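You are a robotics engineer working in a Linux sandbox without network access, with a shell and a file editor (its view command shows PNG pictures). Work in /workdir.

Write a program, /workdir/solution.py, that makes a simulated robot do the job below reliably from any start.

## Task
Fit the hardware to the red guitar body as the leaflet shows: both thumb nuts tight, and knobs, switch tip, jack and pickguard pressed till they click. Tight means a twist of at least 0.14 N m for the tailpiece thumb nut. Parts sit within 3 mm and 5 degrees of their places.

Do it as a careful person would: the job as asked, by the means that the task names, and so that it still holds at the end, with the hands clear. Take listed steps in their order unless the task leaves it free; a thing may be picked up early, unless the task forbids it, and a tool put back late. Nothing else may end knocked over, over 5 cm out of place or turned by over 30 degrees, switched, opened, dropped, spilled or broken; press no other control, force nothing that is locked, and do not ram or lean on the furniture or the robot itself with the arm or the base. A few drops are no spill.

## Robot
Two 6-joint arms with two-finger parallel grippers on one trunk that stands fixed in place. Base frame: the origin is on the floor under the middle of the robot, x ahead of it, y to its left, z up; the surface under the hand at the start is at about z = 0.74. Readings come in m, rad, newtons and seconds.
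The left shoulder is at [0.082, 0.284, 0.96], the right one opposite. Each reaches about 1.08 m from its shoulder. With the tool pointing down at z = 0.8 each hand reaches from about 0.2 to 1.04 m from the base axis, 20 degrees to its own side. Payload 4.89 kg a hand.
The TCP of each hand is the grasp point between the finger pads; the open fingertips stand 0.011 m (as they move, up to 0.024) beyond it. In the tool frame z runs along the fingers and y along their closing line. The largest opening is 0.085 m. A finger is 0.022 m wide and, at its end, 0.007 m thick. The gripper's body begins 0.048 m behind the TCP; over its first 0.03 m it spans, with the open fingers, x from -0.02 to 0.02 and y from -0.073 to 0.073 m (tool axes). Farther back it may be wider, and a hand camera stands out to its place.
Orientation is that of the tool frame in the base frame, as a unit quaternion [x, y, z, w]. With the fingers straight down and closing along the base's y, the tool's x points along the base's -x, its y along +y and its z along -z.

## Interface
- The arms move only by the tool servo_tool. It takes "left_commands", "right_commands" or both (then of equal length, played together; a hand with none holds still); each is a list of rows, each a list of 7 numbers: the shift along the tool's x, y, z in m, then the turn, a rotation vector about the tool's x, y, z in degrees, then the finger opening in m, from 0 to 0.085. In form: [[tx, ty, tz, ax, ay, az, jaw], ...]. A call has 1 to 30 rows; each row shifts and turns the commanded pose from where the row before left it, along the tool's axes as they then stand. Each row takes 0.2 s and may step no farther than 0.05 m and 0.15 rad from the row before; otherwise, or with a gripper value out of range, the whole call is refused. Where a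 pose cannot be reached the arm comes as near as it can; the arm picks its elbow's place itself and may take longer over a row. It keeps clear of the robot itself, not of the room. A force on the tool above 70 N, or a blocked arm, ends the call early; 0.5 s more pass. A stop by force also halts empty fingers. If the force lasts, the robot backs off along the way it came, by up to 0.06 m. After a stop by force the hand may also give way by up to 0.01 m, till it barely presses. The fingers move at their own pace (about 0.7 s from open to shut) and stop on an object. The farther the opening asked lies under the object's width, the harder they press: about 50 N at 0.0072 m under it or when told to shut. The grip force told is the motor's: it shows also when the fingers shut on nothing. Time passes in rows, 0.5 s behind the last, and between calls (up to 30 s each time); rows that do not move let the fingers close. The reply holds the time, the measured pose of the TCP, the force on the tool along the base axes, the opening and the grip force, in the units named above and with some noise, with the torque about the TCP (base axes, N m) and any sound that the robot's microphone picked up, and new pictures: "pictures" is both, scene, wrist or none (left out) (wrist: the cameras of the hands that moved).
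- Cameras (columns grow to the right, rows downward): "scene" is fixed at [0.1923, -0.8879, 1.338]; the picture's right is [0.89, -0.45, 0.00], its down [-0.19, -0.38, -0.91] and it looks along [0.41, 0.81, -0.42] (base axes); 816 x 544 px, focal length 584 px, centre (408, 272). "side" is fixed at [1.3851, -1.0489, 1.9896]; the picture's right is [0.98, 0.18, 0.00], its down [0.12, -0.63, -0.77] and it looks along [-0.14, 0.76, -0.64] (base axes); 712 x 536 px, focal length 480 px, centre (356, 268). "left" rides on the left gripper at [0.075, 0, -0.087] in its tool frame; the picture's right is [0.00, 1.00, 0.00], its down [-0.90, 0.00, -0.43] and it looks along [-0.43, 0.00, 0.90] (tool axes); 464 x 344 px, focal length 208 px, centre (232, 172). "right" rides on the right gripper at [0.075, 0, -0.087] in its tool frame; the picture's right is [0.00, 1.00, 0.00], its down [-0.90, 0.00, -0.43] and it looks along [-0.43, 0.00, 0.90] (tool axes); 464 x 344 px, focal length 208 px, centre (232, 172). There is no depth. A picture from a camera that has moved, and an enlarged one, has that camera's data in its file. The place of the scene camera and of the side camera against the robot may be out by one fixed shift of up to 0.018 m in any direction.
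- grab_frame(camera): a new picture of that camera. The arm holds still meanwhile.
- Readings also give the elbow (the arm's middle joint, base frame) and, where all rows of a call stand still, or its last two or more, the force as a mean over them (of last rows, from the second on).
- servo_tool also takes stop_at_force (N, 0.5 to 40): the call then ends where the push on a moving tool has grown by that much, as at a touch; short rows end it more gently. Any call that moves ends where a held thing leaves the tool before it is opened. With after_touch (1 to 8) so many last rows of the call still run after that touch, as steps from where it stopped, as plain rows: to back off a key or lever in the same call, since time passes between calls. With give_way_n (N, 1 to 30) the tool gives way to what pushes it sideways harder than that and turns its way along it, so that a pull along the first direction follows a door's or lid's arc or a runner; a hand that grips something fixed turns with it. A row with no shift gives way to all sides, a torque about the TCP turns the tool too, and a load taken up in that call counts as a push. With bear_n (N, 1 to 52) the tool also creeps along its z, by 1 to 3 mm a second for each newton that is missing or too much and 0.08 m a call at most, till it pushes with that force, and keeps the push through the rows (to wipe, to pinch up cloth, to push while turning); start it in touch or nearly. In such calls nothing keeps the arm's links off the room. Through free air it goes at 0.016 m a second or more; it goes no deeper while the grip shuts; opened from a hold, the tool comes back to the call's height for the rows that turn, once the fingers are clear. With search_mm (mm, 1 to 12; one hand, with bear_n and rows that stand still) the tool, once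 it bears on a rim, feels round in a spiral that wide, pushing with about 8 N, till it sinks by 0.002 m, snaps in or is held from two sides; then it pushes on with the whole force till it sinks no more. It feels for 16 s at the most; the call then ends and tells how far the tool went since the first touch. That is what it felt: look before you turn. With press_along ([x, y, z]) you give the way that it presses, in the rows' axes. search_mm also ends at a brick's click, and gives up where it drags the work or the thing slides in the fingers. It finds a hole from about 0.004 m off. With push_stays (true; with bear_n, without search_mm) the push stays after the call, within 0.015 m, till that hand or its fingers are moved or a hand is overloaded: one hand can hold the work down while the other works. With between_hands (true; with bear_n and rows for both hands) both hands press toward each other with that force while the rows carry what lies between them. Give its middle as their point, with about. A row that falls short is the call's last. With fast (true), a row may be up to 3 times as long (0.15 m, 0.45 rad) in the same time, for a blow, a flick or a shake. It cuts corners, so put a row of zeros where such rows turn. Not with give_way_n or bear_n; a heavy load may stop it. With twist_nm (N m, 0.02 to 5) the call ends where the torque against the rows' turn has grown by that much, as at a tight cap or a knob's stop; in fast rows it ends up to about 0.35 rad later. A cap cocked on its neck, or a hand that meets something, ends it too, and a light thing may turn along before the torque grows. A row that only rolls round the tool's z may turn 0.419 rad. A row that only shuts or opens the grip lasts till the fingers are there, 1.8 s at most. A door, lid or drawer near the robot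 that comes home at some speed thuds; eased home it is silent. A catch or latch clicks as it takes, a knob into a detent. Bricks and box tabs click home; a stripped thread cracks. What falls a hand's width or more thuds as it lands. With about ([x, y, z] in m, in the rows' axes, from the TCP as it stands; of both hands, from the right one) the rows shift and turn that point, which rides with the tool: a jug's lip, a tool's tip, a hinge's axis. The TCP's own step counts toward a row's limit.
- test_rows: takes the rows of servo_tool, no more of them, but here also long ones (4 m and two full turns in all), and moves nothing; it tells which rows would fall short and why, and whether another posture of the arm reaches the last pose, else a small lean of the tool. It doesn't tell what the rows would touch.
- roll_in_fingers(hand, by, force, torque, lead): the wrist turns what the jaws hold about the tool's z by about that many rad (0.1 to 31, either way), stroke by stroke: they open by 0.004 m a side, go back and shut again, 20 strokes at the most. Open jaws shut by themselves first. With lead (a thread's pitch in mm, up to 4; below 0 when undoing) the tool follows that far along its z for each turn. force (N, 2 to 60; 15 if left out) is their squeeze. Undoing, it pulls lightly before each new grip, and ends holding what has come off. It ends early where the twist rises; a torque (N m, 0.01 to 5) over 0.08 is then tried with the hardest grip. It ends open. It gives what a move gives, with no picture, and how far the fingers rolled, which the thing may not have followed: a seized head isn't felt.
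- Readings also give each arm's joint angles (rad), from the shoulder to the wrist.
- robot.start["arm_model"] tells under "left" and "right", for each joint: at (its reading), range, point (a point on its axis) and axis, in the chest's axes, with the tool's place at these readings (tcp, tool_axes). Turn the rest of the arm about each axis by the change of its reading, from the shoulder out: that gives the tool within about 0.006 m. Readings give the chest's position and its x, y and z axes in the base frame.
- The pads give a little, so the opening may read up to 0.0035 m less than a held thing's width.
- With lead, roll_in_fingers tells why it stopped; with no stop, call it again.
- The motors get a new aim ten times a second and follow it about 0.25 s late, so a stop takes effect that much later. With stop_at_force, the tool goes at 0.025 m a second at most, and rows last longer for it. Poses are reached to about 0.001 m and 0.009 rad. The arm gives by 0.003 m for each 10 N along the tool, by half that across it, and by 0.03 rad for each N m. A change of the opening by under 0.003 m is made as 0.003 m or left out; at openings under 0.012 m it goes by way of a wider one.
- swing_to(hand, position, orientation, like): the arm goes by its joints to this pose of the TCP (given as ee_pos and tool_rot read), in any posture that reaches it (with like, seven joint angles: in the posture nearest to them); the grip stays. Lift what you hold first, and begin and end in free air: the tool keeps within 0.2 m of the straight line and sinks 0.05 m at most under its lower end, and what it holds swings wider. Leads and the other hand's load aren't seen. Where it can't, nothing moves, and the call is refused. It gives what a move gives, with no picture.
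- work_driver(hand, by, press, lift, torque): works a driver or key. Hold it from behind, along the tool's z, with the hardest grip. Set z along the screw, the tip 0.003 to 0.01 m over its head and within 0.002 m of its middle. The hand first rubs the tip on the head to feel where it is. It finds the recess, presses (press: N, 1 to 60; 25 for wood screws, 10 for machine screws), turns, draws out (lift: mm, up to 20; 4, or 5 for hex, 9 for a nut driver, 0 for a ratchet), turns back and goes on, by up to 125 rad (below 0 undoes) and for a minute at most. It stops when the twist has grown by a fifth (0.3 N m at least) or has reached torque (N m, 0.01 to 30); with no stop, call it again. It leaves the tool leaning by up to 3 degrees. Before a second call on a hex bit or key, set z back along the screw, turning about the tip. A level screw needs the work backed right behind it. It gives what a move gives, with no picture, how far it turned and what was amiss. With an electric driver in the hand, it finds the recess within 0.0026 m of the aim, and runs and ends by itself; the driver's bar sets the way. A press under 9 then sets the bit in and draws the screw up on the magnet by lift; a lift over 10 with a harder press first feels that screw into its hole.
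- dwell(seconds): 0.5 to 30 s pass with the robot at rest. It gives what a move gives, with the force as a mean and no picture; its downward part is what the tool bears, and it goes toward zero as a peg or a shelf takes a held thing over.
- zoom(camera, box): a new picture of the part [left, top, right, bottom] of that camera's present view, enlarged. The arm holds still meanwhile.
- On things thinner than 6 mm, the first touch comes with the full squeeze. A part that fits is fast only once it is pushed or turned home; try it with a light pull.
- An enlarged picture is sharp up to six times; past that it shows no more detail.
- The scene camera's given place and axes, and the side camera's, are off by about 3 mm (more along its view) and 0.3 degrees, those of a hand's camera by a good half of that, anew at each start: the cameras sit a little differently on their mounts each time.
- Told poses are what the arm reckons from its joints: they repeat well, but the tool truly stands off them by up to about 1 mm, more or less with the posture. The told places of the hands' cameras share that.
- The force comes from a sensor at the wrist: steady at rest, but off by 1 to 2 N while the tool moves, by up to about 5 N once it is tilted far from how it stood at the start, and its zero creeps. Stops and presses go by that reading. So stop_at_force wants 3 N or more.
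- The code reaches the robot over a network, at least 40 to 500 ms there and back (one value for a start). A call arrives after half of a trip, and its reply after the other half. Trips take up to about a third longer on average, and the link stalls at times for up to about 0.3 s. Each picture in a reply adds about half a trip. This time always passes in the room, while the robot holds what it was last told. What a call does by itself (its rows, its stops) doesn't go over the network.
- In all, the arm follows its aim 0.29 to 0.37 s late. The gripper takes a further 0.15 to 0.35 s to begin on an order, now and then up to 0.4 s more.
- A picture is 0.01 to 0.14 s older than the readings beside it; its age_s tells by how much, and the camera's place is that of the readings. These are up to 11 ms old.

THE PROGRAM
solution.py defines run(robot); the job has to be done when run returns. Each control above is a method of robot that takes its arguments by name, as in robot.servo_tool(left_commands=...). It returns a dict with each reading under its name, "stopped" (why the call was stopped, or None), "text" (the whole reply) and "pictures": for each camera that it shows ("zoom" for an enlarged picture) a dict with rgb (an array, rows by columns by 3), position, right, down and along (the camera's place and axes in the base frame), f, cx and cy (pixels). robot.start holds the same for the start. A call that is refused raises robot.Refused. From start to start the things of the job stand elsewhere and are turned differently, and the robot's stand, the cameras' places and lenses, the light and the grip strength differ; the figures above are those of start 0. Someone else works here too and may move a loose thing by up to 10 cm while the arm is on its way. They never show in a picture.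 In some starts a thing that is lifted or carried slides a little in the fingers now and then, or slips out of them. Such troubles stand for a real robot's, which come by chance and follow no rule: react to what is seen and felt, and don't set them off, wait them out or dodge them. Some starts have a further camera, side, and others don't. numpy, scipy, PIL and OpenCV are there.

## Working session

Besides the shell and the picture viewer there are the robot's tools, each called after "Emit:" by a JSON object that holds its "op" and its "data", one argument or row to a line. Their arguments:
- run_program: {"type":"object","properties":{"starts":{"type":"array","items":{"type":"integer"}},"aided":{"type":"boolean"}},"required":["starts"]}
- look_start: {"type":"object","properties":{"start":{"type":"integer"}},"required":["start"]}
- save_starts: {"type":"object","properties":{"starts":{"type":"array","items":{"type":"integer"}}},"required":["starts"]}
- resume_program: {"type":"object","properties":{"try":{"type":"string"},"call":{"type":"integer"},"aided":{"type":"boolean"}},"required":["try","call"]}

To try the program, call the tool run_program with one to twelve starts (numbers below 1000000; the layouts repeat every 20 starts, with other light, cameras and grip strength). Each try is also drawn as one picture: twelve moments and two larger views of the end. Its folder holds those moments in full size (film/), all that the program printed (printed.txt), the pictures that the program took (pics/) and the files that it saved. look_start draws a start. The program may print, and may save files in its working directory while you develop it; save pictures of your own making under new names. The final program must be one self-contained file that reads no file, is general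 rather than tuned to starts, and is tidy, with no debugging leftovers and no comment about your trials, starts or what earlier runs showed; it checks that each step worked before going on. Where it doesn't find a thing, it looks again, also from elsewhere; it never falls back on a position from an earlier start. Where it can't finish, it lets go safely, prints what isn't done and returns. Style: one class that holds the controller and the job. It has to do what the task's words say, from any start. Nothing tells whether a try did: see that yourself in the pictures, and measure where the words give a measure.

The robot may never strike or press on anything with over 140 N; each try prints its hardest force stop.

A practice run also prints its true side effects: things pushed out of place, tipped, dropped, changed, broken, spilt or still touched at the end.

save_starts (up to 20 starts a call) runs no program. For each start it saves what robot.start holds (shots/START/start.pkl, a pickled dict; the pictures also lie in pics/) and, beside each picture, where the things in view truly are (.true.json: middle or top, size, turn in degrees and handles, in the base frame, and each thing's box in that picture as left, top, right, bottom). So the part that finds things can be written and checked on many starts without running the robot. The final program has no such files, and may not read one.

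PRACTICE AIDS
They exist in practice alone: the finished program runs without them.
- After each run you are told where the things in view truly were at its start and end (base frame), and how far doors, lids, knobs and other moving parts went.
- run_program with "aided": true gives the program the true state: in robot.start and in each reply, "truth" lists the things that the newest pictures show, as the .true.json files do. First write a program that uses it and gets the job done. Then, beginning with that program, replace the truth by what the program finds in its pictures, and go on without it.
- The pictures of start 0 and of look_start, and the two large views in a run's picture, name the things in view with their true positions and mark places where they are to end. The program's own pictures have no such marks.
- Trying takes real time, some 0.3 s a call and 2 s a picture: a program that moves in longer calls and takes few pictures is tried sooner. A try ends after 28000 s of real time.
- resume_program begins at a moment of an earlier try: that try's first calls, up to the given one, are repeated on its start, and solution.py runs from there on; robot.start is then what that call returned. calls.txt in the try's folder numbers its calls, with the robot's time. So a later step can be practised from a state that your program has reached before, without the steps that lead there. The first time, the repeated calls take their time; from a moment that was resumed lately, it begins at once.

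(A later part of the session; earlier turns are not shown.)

```bash
cd /workdir && cut -c1-420 runs/010_start107/log.txt | grep -v "  held 0.[6-9][0-9]  \[" 
```

```text
[3 10s] calibrate left True [ 1.8  0.2 -1.3] [ 0.  -0.   0.1]
[7 13s] calibrate right True [ 1.2  1.3 -0.4] [-0.   0.1  0. ]
[8 13s] body [735.    1.4 787. ] [  0.    0.1 -89.9] 0.73 bench [0.8 0.4 0.4] [ 0.  -0.   0.1] stand [931.8  19.4 741.7] [  0.2   0.3 -93. ] 0.89
[37 30s] SURVEY left 53s bridge [608. 371. 756.] t8 0.80/0.65; cream pickup [808. 257. 761.] t1 0.76/0.61; black pickup [939. 304. 752.] t1 0.74/0.44; tailpiece [592. 298. 755.] t1 0.69/0.48; thumb nut [667. 229. 755.] t0 0.67/0.37; thumb nut [689. 304. 754.] t2 0.61/0.28 | plugs 4 | missing ['jack', 'control plate', 'knob', 'switch tip', 'pickguard']
[66 78s] SURVEY right 27s pickguard [ 613. -270.  760.] t2 0.86/0.96; control plate [ 854. -273.  766.] t1 0.73/0.80; jack [ 720. -378.  763.] t1 0.71/0.41; switch tip [ 686. -248.  757.] t92 0.75/0.28; knob [ 759. -325.  758.] t1 0.58/0.28; knob [ 776. -270.  757.] t2 0.57/0.26; knob [ 561. -310.  758.] t2 0.53/0.27 | plugs 7 | missing []
[73 118s] inspect black pickup [939.  304.1 752.5] tilt 0.8 share 0.74 rating 0.43 gap -0.4 | truth d [0.  0.1 0.5] tilt 0
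[73 118s] plan seat left cost 2.2 lean 1 grip lean 0 width 34.3 spread 48.0 in hand [ 0.   0.  25.3] [-180.   -0.   -0.] t 0
[95 154s]   body 0.92 [0.4 0.3 0.4] [ 0.1 -0.1 -0. ]
[100 161s]     over [ 0.1  0.4 17.1] F [ 0.6  0.  -1.4] w 33.8
[101 166s]     felt [ 0.3 -0.1  0.3] F [ 0.7 -0.2  0.6] w 33.8
[109 176s] EXAM black pickup ok share 0.78 aside 0.5 above -0.5 lean 0.7  | truth d [0.2 0.7 0.5] tilt 0
[115 185s] inspect cream pickup [808.4 257.2 761.9] tilt 0.9 share 0.78 rating 0.49 gap -0.1 | truth d [0.4 0.2 0.9] tilt 0
[115 185s] plan seat left cost 2.0 lean 1 grip lean 0 width 34.3 spread 48.0 in hand [-0.   0.  25.3] [  -0. -180.   -0.] t 0
[137 221s]   body 0.79 [-0.1 -0.2 -0.2] [ 0.  -0.1 -0. ]
[142 228s]     over [-0.3  0.2 17.2] F [ 0.6  0.4 -1.3] w 33.8
[143 233s]     felt [-0.4  0.   1. ] F [0.1 0.  0.1] w 33.8
[151 243s] EXAM cream pickup ok share 0.73 aside 0.2 above -0.1 lean 1.1  | truth d [0.5 0.2 0.7] tilt 0
[157 253s] inspect bridge [608.2 370.  756.5] tilt 1.5 share 0.80 rating 0.48 gap 0.4 | truth d [0.2 0.  1.5] tilt 0
[157 253s] plan seat left cost 1.6 lean 1 grip lean 0 width 13.0 spread 27.0 in hand [ 0.   0.  18.4] [  -0. -180.   -0.] t 0
[179 288s]   body 0.68 [ 0.3 -0.6 -0.1] [-0.   0.1 -0. ]
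[184 295s]     over [ 0.2  0.3 12.3] F [ 0.1 -0.2 -0.5] w 12.9
[185 299s]     felt [ 0.1 -0.1  0.3] F [0.1 0.  0.5] w 12.9
[193 310s] EXAM bridge ok share 0.81 aside 0.2 above 0.1 lean 0.2  | truth d [0.5 0.2 1.3] tilt 0
[199 318s] inspect tailpiece [592.2 298.2 754.7] tilt 0.5 share 0.71 rating 0.42 gap -0.6 | truth d [0.2 0.2 0.7] tilt 0
[199 318s] plan seat left cost 1.3 lean 1 grip lean 0 width 17.6 spread 32.0 in hand [ 0.   0.  18.5] [-180.   -0.   -0.] t 0
[221 354s]   body 0.72 [ 0.5 -0.5  0.3] [-0.  -0.1 -0.2]
[226 361s]     over [ 0.1 -0.  21.1] F [ 0.2  0.  -0.9] w 17.9
[227 367s]     felt [ 0.  -0.  -0.8] F [-0.3  0.3  1.3] w 17.9
[235 377s] EXAM tailpiece ok share 0.60 aside 0.7 above 0.4 lean 4.3  | truth d [-0.1 -0.2  2.3] tilt 0
[241 385s] inspect thumb nut [667.4 229.2 755.6] tilt 179.7 share 0.64 rating 0.34 gap 0.6 | truth d [0.4 0.2 1.6] tilt 0
[241 385s] plan seat left cost 1.3 lean 0 grip lean 180 width 21.0 spread 35.0 in hand [ 0.   0.  19.4] [  0.   0. -45.] t 0
[263 418s]   body 0.68 [-0.   0.  -0.5] [-0.   0.  -0.1]
[268 425s]     over [ 0.2 -0.5  9.9] F [ 0.6  0.2 -0.3] w 19.8
[269 427s]     felt [-0.2 -0.5  5.6] F [ 0.5 -0.2  0.6] w 19.8
[270 479s]   > roll_in_fingers fingers rolled: 12.008 | strokes: 6
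[270 479s]     rolled [-0.5 -0.3  2.9] F [0.2 0.  0.3] w 29.3
[271 522s]   > roll_in_fingers fingers rolled: 12.008 | strokes: 5
[271 522s]     rolled [-0.8 -0.4  1.4] F [0.1 0.3 0. ] w 29.3
[272 572s]   > roll_in_fingers fingers rolled: 12.008 | strokes: 5
[272 572s]     rolled [-0.8  0.  -0.2] F [ 1.1 -0.3 -0.5] w 29.3
[273 597s]   > roll_in_fingers fingers rolled: 1.955 | strokes: 3 | stopped: the twist at the wrist rose to the torque asked for
[273 597s]     rolled [-0.9  0.1 -0.2] F [ 0.6 -0.4 -0.5] w 29.3
[281 607s] EXAM thumb nut ok share 0.69 aside 0.2 above -0.7 lean 1.7  | truth d [0.7 0.4 1.1] tilt 0
[287 615s] inspect thumb nut [689.4 304.1 755.2] tilt 178.8 share 0.64 rating 0.34 gap 0.1 | truth d [0.4 0.1 1.2] tilt 0
[287 615s] plan seat left cost 1.4 lean 0 grip lean 180 width 21.0 spread 35.0 in hand [ 0.   0.  19.4] [  -0.   -0. -150.] t 0
[309 649s]   body 0.83 [ 0.1  0.1 -0.3] [-0.   0.  -0.1]
[314 656s]     over [ 0.1 -0.5 10. ] F [ 0.4  0.  -0.3] w 19.8
[315 658s]     felt [-0.2 -0.4  5.3] F [-0.7  0.8  0.4] w 19.8
[316 709s]   > roll_in_fingers fingers rolled: 12.008 | strokes: 6
[316 709s]     rolled [-1.7  0.3  3.2] F [ 0.2 -0.6  0.2] w 29.3
[317 751s]   > roll_in_fingers fingers rolled: 12.008 | strokes: 5
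[317 751s]     rolled [-1.4  0.2  1.8] F [ 0.5 -0.4  0.1] w 29.3
[318 802s]   > roll_in_fingers fingers rolled: 12.008 | strokes: 5
[318 802s]     rolled [-0.8  0.5 -0.1] F [ 0.8 -0.5  0.1] w 29.3
[319 826s]   > roll_in_fingers fingers rolled: 1.449 | strokes: 3 | stopped: the twist at the wrist rose to the torque asked for
[319 826s]     rolled [-1.  -0.   0.2] F [ 0.2 -0.7  0. ] w 29.3
[327 835s] EXAM thumb nut ok share 0.67 aside 0.1 above -0.7 lean 2.2  | truth d [0.6 0.3 0.9] tilt 0
[334 848s] inspect jack [ 720.9 -378.1  763. ] tilt 0.3 share 0.75 rating 0.46 gap 0.1 | truth d [-0.1  0.9  1. ] tilt 0
[334 848s] plan seat right cost 2.3 lean 0 grip lean 0 width 14.8 spread 29.0 in hand [ 0.   0.  31.8] [  -0. -180.   -0.] t 2
[356 885s]   body 0.74 [-1.  -2.  -0.2] [ 0.1 -0.   0. ]
[361 893s]     over [ 0.6 -0.1 20.5] F [-0.6 -0.7  0. ] w 16.0
[362 899s]     felt [ 0.2 -0.2  1.1] F [-0.2 -0.4  1.1] w 16.0
[363 907s]   > servo_tool the right tool went since the first touch: [0.0002, -0.0005, -0.0019] | heard: snap | stopped in row 5 (right hand): it sank and bears again, or is held from two sides
[363 907s]     searched [ 0.6 -0.6 -1. ] F [-0.9 -1.1  3.2] w 16.0
[371 917s] EXAM jack ok share 0.76 aside 0.2 above -0.1 lean 0.7 clicked | truth d [-2.1  1.2  0.4] tilt 0
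[377 925s] inspect control plate [ 854.4 -272.8  765.1] tilt 0.4 share 0.70 rating 0.38 gap 0.3 | truth d [-0.6  1.2  1.1] tilt 0
[377 925s] plan seat right cost 5.3 lean 0 grip lean 0 width 29.2 spread 43.0 in hand [-0.  -0.  18.7] [-180.   -0.   -0.] t 1
[392 955s]   held 0.70 SLID [1.3 0.1 0.3] [-0.3 -0.4  0.4] w 28.9 last 0.70
[400 970s]   body 0.72 [ 0.3 -0.7 -0.4] [-0.   0.  -0.4]
[405 977s]     over [-0.2  0.4 16.9] F [ 0.  -0.8 -0.8] w 28.9
[406 979s]     felt [ 0.5 -0.2 13.4] F [ 1.1 -1.2  0.3] w 28.9
[407 982s]   > servo_tool the right tool went since the first touch: [0.0004, -0.0001, -0.0108] | stopped in row 5 (right hand): it sank and bears again, or is held from two sides
[407 982s]     searched [ 1.  -0.5  2.6] F [ 0.4 -0.5  1.4] w 28.9
[415 993s] EXAM control plate ok share 0.74 aside 0.3 above 0.4 lean 1.5  | truth d [-1.6  1.6  1.2] tilt 0
[421 1001s] inspect knob [ 759.7 -324.2  757.5] tilt 1.0 share 0.67 rating 0.39 gap -0.1 | truth d [-0.3  0.8  0.5] tilt 0
[421 1001s] plan seat right cost 1.6 lean 1 grip lean 0 width 22.0 spread 36.0 in hand [ 0.   0.  18.7] [  -0. -180.   -0.] t 2
[443 1038s]   body 0.69 [-0.4 -0.1  0.1] [ 0.  -0.   0.1]
[448 1046s]     over [ 0.1 -0.1 15.1] F [-0.3 -1.   0.8] w 22.0
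[449 1050s]     felt [ 0.6 -0.1  1.6] F [ 0.  -0.6  1.5] w 22.0
[450 1058s]   > servo_tool the right tool went since the first touch: [0.0014, -0.0013, -0.0027] | heard: snap | stopped in row 5 (right hand): it sank and bears again, or is held from two sides
[450 1058s]     searched [ 2.  -1.4 -1.5] F [-2.1  0.1  1.5] w 22.0
[458 1069s] EXAM knob ok share 0.69 aside 0.8 above 0.5 lean 0.8 clicked | truth d [-1.3  2.   0.4] tilt 0
[464 1076s] inspect knob [ 775.7 -270.   757.3] tilt 1.1 share 0.68 rating 0.40 gap -0.3 | truth d [-0.3  1.   0.3] tilt 0
[464 1076s] plan seat right cost 1.7 lean 1 grip lean 0 width 22.0 spread 36.0 in hand [ 0.  -0.  18.7] [  23.5 -178.5   -0. ] t 2
[486 1113s]   body 0.67 [-0.2 -0.1  0.2] [0.  0.  0.3]
[491 1120s]     over [-0.1  0.1 14.8] F [ 0.5 -0.9  0.5] w 21.3
[492 1122s]     felt [-0.1  0.2 11.1] F [ 0.1 -1.   1.5] w 21.3
[493 1127s]   > servo_tool the right tool went since the first touch: [0.0016, -0.0008, -0.0124] | heard: snap | stopped in row 5 (right hand): it sank and bears again, or is held from two sides
[493 1127s]     searched [ 1.5 -0.5 -1.5] F [-0.1 -0.1  0.3] w 20.5
[501 1137s] EXAM knob ok share 0.70 aside 0.7 above 0.2 lean 1.5 clicked | truth d [-1.4  1.8  0.6] tilt 0
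[507 1145s] inspect knob [ 561.6 -309.3  757.7] tilt 1.3 share 0.64 rating 0.36 gap 0.1 | truth d [-0.4  0.7  0.7] tilt 0
[507 1145s] plan seat right cost 1.1 lean 1 grip lean 0 width 22.0 spread 36.0 in hand [ 0.  -0.  18.7] [  23.5 -178.5   -0. ] t 1
[529 1181s]   body 0.65 [-0.3 -0.1 -0.5] [-0.   0.1 -0. ]
[534 1188s]     over [-0.  -0.5 14.9] F [ 0.2 -0.2  0.4] w 20.5
[535 1190s]     felt [-0.1 -0.2 11.3] F [ 0.4 -0.2  0.9] w 20.5
[536 1195s]   > servo_tool the right tool went since the first touch: [0.0014, -0.0005, -0.012] | heard: snap | stopped in row 5 (right hand): it sank and bears again, or is held from two sides
[536 1195s]     searched [ 1.2 -0.8 -0.6] F [-0.5 -0.4  0.9] w 20.5
[544 1204s] EXAM knob ok share 0.70 aside 0.5 above -0.0 lean 1.4 clicked | truth d [-1.6  1.4  0.6] tilt 0
[550 1212s] inspect switch tip [ 687.5 -245.6  755.1] tilt 89.6 share 0.85 rating 0.54 gap -0.2 | truth d [-0.5  1.4  0.1] tilt 90
[550 1212s] plan seat right cost 10.0 lean 45 grip lean 45 width 11.8 spread 26.0 in hand [ 6.  -0.  22.9] [ 35.2 131.2  14.6] t 0
[565 1238s]   held 0.75 SLID [-2.2 -0.   4.8] [ 0.1 -1.   0.1] w 11.0 last 0.69
[572 1250s]   body 0.73 [ 0.4  0.6 -1.2] [0.  0.  0.2]
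[577 1258s]     over [-0.4 -0.3 12.1] F [-0.8  1.1 -0.6] w 11.0
[578 1261s]     felt [-0.3 -0.2  1.7] F [-0.6  1.6 -0.4] w 11.0
[579 1271s]   > servo_tool the right tool went since the first touch: [0.0016, 0.0007, -0.0064] | heard: snap | stopped in row 5 (right hand): it sank and bears again, or is held from two sides
[579 1271s]     searched [ 1.3  0.5 -5.9] F [-1.7  1.7  0.8] w 11.0
[587 1282s] EXAM switch tip ok share 0.64 aside 0.8 above 0.0 lean 2.9 clicked | truth d [-1.2  1.7  0.1] tilt 2
[593 1289s] inspect pickguard [ 612.9 -268.8  758.9] tilt 2.1 share 0.78 rating 0.50 gap -0.7 | truth d [-0.1  2.2  0.9] tilt 2
[593 1289s] plan seat right cost 2.9 lean 2 grip lean 0 width 43.7 spread 58.0 in hand [20.   2.4 20.4] [-180.   -0.   -0.] t 1
[608 1317s]   held 0.86 SLID [ 0.6  0.2 -0. ] [ 0.5 -0.4 -1. ] w 43.3 last 0.92
[615 1326s]   body 0.70 [-0.6 -0.1  0.1] [-0.  -0.  -0.4]
[620 1333s]     over [-0.3  0.3 10.4] F [-0.2 -0.4  0.2] w 43.3
[621 1335s]     felt [-0.   0.3  7.7] F [ 0.1 -0.4  1. ] w 43.3
[622 1340s]   > servo_tool the right tool went since the first touch: [0.0015, -0.0016, -0.0069] | stopped in row 5 (right hand): it sank and bears again, or is held from two sides
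[622 1340s]     searched [ 1.6 -1.2  0.9] F [-4.  -0.2  4.7] w 42.9
[630 1352s] EXAM pickguard ok share 0.84 aside 0.5 above 1.3 lean 0.3  | truth d [-1.6  2.   0.2] tilt 0
[636 1363s]     touch [-0.6  0.1  0.2] F [ 0.  -0.3  0.8] w 0.0
[637 1366s]   > servo_tool heard: snap
[637 1366s]     pressed [-0.9  0.4 -1.6] F [-13.7  -6.5  52.8] w 0.0
[644 1379s]     touch [-0.4 -0.1 -0.7] F [ 0.  -0.1  1. ] w 0.0
[645 1382s]     pressed [-0.3 -0.1 -1.4] F [-14.5  -7.6  52.8] w 0.0
[652 1390s] EXAM pickguard ok share 0.83 aside 0.2 above -0.1 lean 0.5 clicked | truth d [-0.7  2.3  0.1] tilt 0
```

View /workdir/runs/010_start107/film.png

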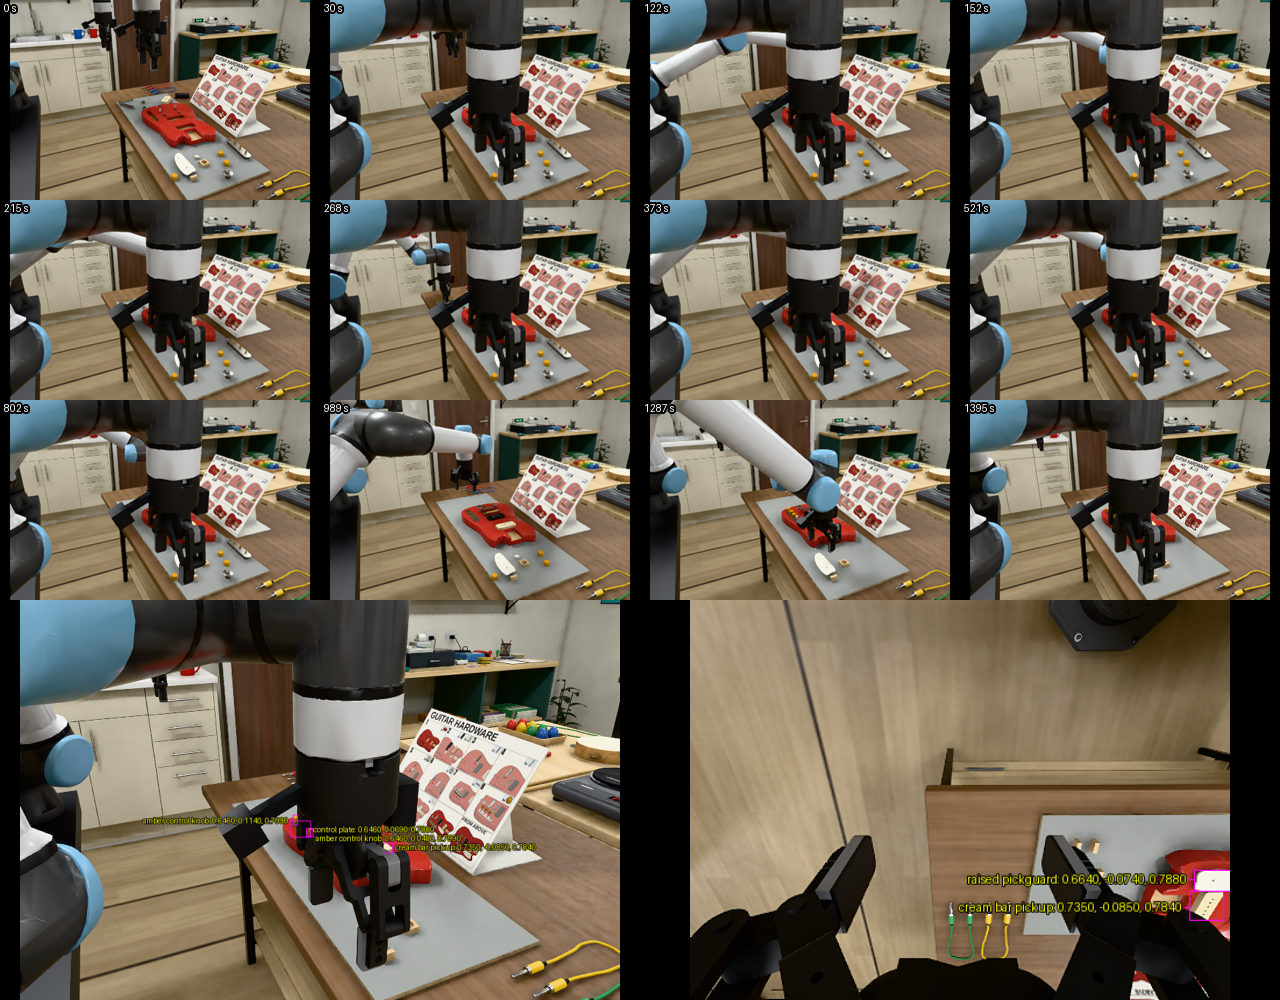

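```bash
cd /workdir && cat mk.sh && wc -l src/*.py dev/*.py && cat src/a_geom.py src/b_draw.py
```

```text
#!/bin/bash
# usage: mk.sh [dev tail]
cd /workdir
if [ -n "$1" ]; then cat src/[a-y]_*.py dev/devbase.py dev/$1.py > solution.py; else cat src/*.py > solution.py; fi
python3 -m py_compile solution.py && wc -l solution.py
   159 src/a_geom.py
   151 src/b_draw.py
   231 src/c_parts.py
   212 src/d_robot.py
    90 src/e_fit.py
   247 src/f_find.py
   238 src/g_plan.py
   367 src/h_steps.py
    83 src/i_job.py
    52 dev/base.py
    37 dev/collect.py
    40 dev/collect2.py
    40 dev/data.py
    64 dev/devbase.py
    28 dev/fitbody.py
    65 dev/fitfing.py
    68 dev/fitparts.py
    27 dev/guard0.py
    45 dev/guard1.py
     4 dev/lib.py
   110 dev/m0.py
    13 dev/offl.py
   124 dev/old_a_geom.py
   114 dev/old_b_draw.py
    90 dev/old_d_fit.py
    34 dev/p1.py
    50 dev/pfit.py
    11 dev/see.py
    13 dev/truth.py
    39 dev/vis.py
    43 dev/x1.py
     6 dev/x2.py
  2895 total
"""Fits the hardware to the guitar body in the order of the leaflet.

Every part and the body have an edge model that is fitted to zoomed pictures
of the hand cameras. A part that lies badly is first set down upright. Each
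part is measured again in the fingers, lowered onto its place under force
control, and checked by eye before the next one is taken.

Lengths are metres, except in the drawings of the parts, which are millimetres.
Poses are 4 x 4 matrices.
"""
import itertools
from types import SimpleNamespace

import cv2
import numpy as np
from scipy import ndimage
from scipy.spatial import ConvexHull, cKDTree
from scipy.spatial.transform import Rotation

MM = 0.001
HANDS = ("left", "right")
SIDE = {"left": 1, "right": -1}
UP = np.array([0.0, 0.0, 1.0])
OPEN = 0.085
TABLE_HEIGHT = 0.74
UPRIGHT_REACH = 0.88
MAP_CORNER, MAP_SIZE = np.array([0.2, -0.9]), np.array([1200, 1800])
DETOUR = 6
WINDOW, PROBES, LEVELS = 32, 50, 5


# ---------------------------------------------------------------- geometry

def frame(position=(0, 0, 0), rotation=None):
    pose = np.eye(4)
    pose[:3, 3] = position
    if rotation is not None:
        pose[:3, :3] = rotation
    return pose


def spin(vector):
    return cv2.Rodrigues(np.array(vector, float))[0]


def rotvec(rotation):
    return Rotation.from_matrix(rotation).as_rotvec()


def turn(axis, degrees):
    return spin(np.radians(degrees) * np.eye(3)["xyz".index(axis)])


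def place(pose, points):
    return np.asarray(points) @ pose[:3, :3].T + pose[:3, 3]


def inverse(pose):
    return frame(-pose[:3, :3].T @ pose[:3, 3], pose[:3, :3].T)


def shifted(pose, shift):
    return frame(pose[:3, 3] + shift, pose[:3, :3])


def unit(vectors):
    vectors = np.asarray(vectors, float)
    return vectors / np.maximum(np.linalg.norm(vectors, axis=-1, keepdims=True), 1e-12)


def angle(a, b):
    return np.degrees(np.arccos(np.clip(unit(a) @ unit(b), -1, 1)))


def aligning(a, b):
    """The smallest rotation that takes direction a to direction b."""
    axis = np.cross(a, b)
    if np.linalg.norm(axis) < 1e-9:
        axis = np.cross(a, [0.6, 0.7, 0.4])
    return spin(unit(axis) * np.radians(angle(a, b)))


def pointing_down(yaw=0.0, tilt=0.0):
    """Tool axes with the fingers down, leant away from the camera's side by tilt."""
    return turn("z", yaw) @ turn("y", 180 - tilt)


def sphere_points(count):
    k = np.arange(count) + 0.5
    z, around = 1 - 2 * k / count, k * np.pi * (3 - np.sqrt(5))
    return np.c_[np.sqrt(1 - z * z) * np.cos(around), np.sqrt(1 - z * z) * np.sin(around), z]


SIGHTS = sphere_points(200)


def direction_layer(directions):
    """Sorts level directions into eight classes, opposite ones alike."""
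    return np.rint(np.arctan2(directions[..., 1], directions[..., 0]) * 8 / np.pi).astype(int) % 8


def project(view, points):
    local = place(inverse(view.pose), points)
    return view.f * local[..., :2] / np.maximum(local[..., 2:], 1e-3) + view.centre


def on_level(view, pixels, height):
    """Where the rays through these pixels meet the level plane at that height."""
    local = (np.asarray(pixels, float) - view.centre) / view.f
    rays = local @ view.pose[:3, :2].T + view.pose[:3, 2]
    return view.pose[:3, 3] + rays * (height - view.pose[2, 3]) / np.minimum(rays[..., 2:], -1e-3)


def sample(image, pixels):
    pixels = (pixels - 0.5).astype(np.float32)
    return cv2.remap(image, pixels[..., 0], pixels[..., 1], cv2.INTER_LINEAR,
                     borderMode=cv2.BORDER_REPLICATE)


def coloured(rgb, low, high):
    """Which pixels lie within bounds on hue, saturation and value."""
    hsv = cv2.cvtColor(rgb.astype(np.float32) / 255.01, cv2.COLOR_RGB2HSV)
    return ((hsv >= low) & (hsv <= high)).all(axis=2)


def lattice(low, high, spacing):
    axes = [np.linspace(a, b, int(np.ceil((b - a) / spacing)) + 1) for a, b in zip(low, high)]
    return np.stack(np.meshgrid(*axes), axis=-1).reshape(-1, len(axes))


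def box_skin(low, high, spacing):
    grid = lattice(low, high, spacing)
    return grid[(np.isclose(grid, low) | np.isclose(grid, high)).any(axis=1)]


def convex(corners):
    centre = (corners.min(axis=0) + corners.max(axis=0)) / 2
    return SimpleNamespace(corners=corners, centre=centre, radius=np.linalg.norm(corners - centre, axis=1).max(),
                           planes=np.unique(ConvexHull(corners).equations.round(7), axis=0))


def moved(pose, shape):
    normals = shape.planes[:, :3] @ pose[:3, :3].T
    return SimpleNamespace(centre=place(pose, shape.centre), radius=shape.radius,
                           planes=np.c_[normals, shape.planes[:, 3] - normals @ pose[:3, 3]])


def hidden(points, eye, shape, margin=0.0):
    """Which points a convex shape, grown by margin, hides from the eye."""
    rays, offset = unit(points - eye), shape.centre - eye
    result = offset @ offset - (rays @ offset) ** 2 < (shape.radius + 2 * abs(margin)) ** 2
    normals, levels = shape.planes[:, :3], shape.planes[:, 3] - margin
    start = points[result] @ normals.T + levels
    rate = normals @ eye + levels - start
    cut = -start / np.where(np.abs(rate) < 1e-12, 1e-12, rate)
    enter = np.where(rate < 0, cut, 0.0).max(axis=1)
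    leave = np.where(rate > -1e-12, cut, 1.0).min(axis=1)
    result[result] = np.maximum(enter, 0) < np.minimum(leave, 1)
    return result


# ---------------------------------------------------------------- drawing tools

def circle(diameter, at=(0, 0), sides=None):
    sides = sides or (32 if diameter > 10 else 16)
    around = np.arange(sides) * 2 * np.pi / sides
    return np.c_[np.cos(around), np.sin(around)] * diameter / 2 + at


def oblong(length, width, radius=0.0, at=(0, 0)):
    corners = np.array([[1, 1], [-1, 1], [-1, -1], [1, -1]]) * [length / 2 - radius, width / 2 - radius]
    if not radius:
        return corners + at
    steps = 6 if length > 95 else 3
    arcs = [(k + np.linspace(0, 1, steps + 1)) * np.pi / 2 for k in range(4)]
    return np.vstack([c + radius * np.c_[np.cos(a), np.sin(a)] for c, a in zip(corners, arcs)]) + at


def at_height(outline, z):
    return np.c_[outline, np.full(len(outline), float(z))]


def solid(*levels, sharp=None):
    """A body through outlines given as (z, outline) from below; sharp lists the rims that show."""
    rings = [at_height(outline, z) for z, outline in levels]
    ahead = [np.roll(ring, -1, axis=0) for ring in rings]
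    walls = [unit(np.cross(ahead[i] - rings[i], rings[i + 1] - rings[i])) for i in range(len(rings) - 1)]
    faces = [np.tile(-UP, (len(rings[0]), 1))] + walls + [np.tile(UP, (len(rings[0]), 1))]
    sharp = (0, len(rings) - 1) if sharp is None else sharp
    edges = [(ring, ahead[i], faces[i], faces[i + 1], np.full(len(ring), i in sharp))
             for i, ring in enumerate(rings)]
    for i, wall in enumerate(walls):
        before = np.roll(wall, 1, axis=0)
        edges.append((rings[i], rings[i + 1], before, wall, (before * wall).sum(axis=1) < 0.6))
    return SimpleNamespace(edges=edges, corners=np.vstack(rings))


def block(outline, low, high, sharp=None):
    return solid((low, outline), (high, outline), sharp=sharp)


def rod(diameter, low, high, at=(0, 0), sides=None, sharp=None):
    return block(circle(diameter, at, sides), low, high, sharp)


def lathed(*levels, sharp=None):
    """A round body through (z, diameter) pairs."""
    return solid(*[(z, circle(diameter, sides=32)) for z, diameter in levels], sharp=sharp)


def mark(outline, z, facing=1):
    """An outline that shows on a flat face, as the mouth of a hole does."""
    ring = at_height(outline, z)
    normal = np.tile(facing * UP, (len(ring), 1))
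    edges = [(ring, np.roll(ring, -1, axis=0), normal, normal, np.ones(len(ring), bool))]
    return SimpleNamespace(edges=edges, corners=None)


def pocket(outline, sides=None):
    """The rim of a cavity in the face z = 0, or its first few sides."""
    ring = at_height(outline, 0)
    ahead = np.roll(ring, -1, axis=0)
    edge = (ring, ahead, np.tile(UP, (len(ring), 1)), unit(np.cross(UP, ahead - ring)), np.ones(len(ring), bool))
    return SimpleNamespace(edges=[tuple(column[:sides] for column in edge)], corners=None)


def placed(piece, rotation, shift=(0, 0, 0)):
    pose = frame(shift, rotation)
    edges = [(place(pose, start), place(pose, end), first @ rotation.T, second @ rotation.T, crease)
             for start, end, first, second, crease in piece.edges]
    return SimpleNamespace(edges=edges, corners=None if piece.corners is None else place(pose, piece.corners))


def edge_model(pieces, spacing=1.0):
    """Points along all edges of a drawing, each with its direction, its two faces and the length it counts for."""
    columns = []
    for owner, piece in enumerate(pieces):
        weight = 2.5 if piece.corners is None and len(piece.edges[0][0]) <= 16 else 1
        for start, end, first, second, crease in piece.edges:
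            length = np.linalg.norm(end - start, axis=1)
            count = np.ceil(length / spacing - 0.2).astype(int).clip(1)
            k = np.repeat(np.arange(len(start)), count)
            share = np.concatenate([(np.arange(n) + 0.5) / n for n in count])[:, None]
            columns.append(((start[k] + share * (end - start)[k]) * MM, unit(end - start)[k], first[k],
                            second[k], crease[k], weight * (length / count)[k] * MM, np.full(len(k), owner)))
    names = ("points", "tangents", "first", "second", "crease", "length", "owner")
    model = SimpleNamespace(**{n: np.concatenate(c) for n, c in zip(names, zip(*columns))})
    model.solids = {i: convex(p.corners * MM) for i, p in enumerate(pieces) if p.corners is not None}
    return model


def visible_edges(model, eye, blockers=()):
    """Indices of the model's points that show as edges from the eye (model axes)."""
    sight = unit(eye - model.points)
    first, second = (sight * model.first).sum(axis=1), (sight * model.second).sum(axis=1)
    shows = ((first > 0) != (second > 0)) | (model.crease & (np.minimum(first, second) > 0.15))
    shows &= np.abs((sight * model.tangents).sum(axis=1)) < 0.97
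    index = np.flatnonzero(shows)
    for owner, shape in model.solids.items():
        index = index[(model.owner[index] == owner) | ~hidden(model.points[index], eye, shape, -0.15 * MM)]
    for shape in blockers:
        index = index[~hidden(model.points[index], eye, shape, 0.5 * MM)]
    return index


def skin_of(model, spacing=1.5 * MM):
    """Points all over the surface of a model's solids."""
    points = [model.points[np.isin(model.owner, list(model.solids))][::2]]
    for shape in model.solids.values():
        low, high = shape.corners.min(axis=0), shape.corners.max(axis=0)
        grid = lattice(low + 0.2 * MM, high - 0.2 * MM, spacing)
        depth = (grid @ shape.planes[:, :3].T + shape.planes[:, 3]).max(axis=1)
        points.append(grid[(depth <= 0) & (depth > -spacing)])
    return np.vstack(points)


# ---------------------------------------------------------------- the hand

def fingertip_reach(opening):
    """How far the fingertips stand beyond the TCP."""
    return np.sqrt(0.057 ** 2 - (opening / 2 - 0.006) ** 2) - 0.0331


def hand_boxes(opening):
    """The hand as boxes (low corner, high corner) in tool axes; the first four are the fingers."""
    inner, tip = opening / 2 / MM, fingertip_reach(opening) / MM
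    halves = [((-11, inner, tip - 37.5), (11, inner + 7, tip)),
              ((-8, inner + 7, tip - 37.5), (8, inner + 13.5, tip - 6)),
              ((-20, inner, tip - 62), (20, inner + 33, tip - 37))]
    boxes = [np.sort(np.array(half) * [1, sign, 1], axis=0) for half in halves for sign in (1, -1)]
    wide = 64 + inner / 4
    boxes += [((-20, -wide, -86), (20, wide, -48)), ((-56, -45, -135), (38, 45, -86)),
              ((38, -16, -135), (100, 16, -84)), ((-46, -46, -240), (46, 46, -135))]
    return np.array(boxes, float) * MM


def hand_points(opening):
    """Points on the fingers' lower ends, close together, and on the rest of the hand, farther apart."""
    boxes = hand_boxes(opening)
    fingers = [box_skin(np.maximum(low, high - [1, 1, 0.021]), high, 3.6 * MM) for low, high in boxes[:4]]
    return np.vstack(fingers), np.vstack([box_skin(low, high, 14 * MM) for low, high in boxes[4:]])


def pad_drawing():
    """The two finger pads at the largest opening, in tool axes."""
    arc = np.linspace(0, np.pi / 2, 5)
    corner = np.c_[6.3 + 4.65 * np.cos(arc), 5.95 + 4.65 * np.sin(arc)]
    profile = np.vstack([[(10.95, -26.7)], corner, corner[::-1] * [-1, 1], [(-10.95, -26.7)]])
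    pad = solid((42.7, profile), (44.3, profile), (49.4, profile), sharp=(1, 2))
    return [placed(pad, np.array([[1.0, 0, 0], [0, 0, sign], [0, 1, 0]])) for sign in (1, -1)]
```

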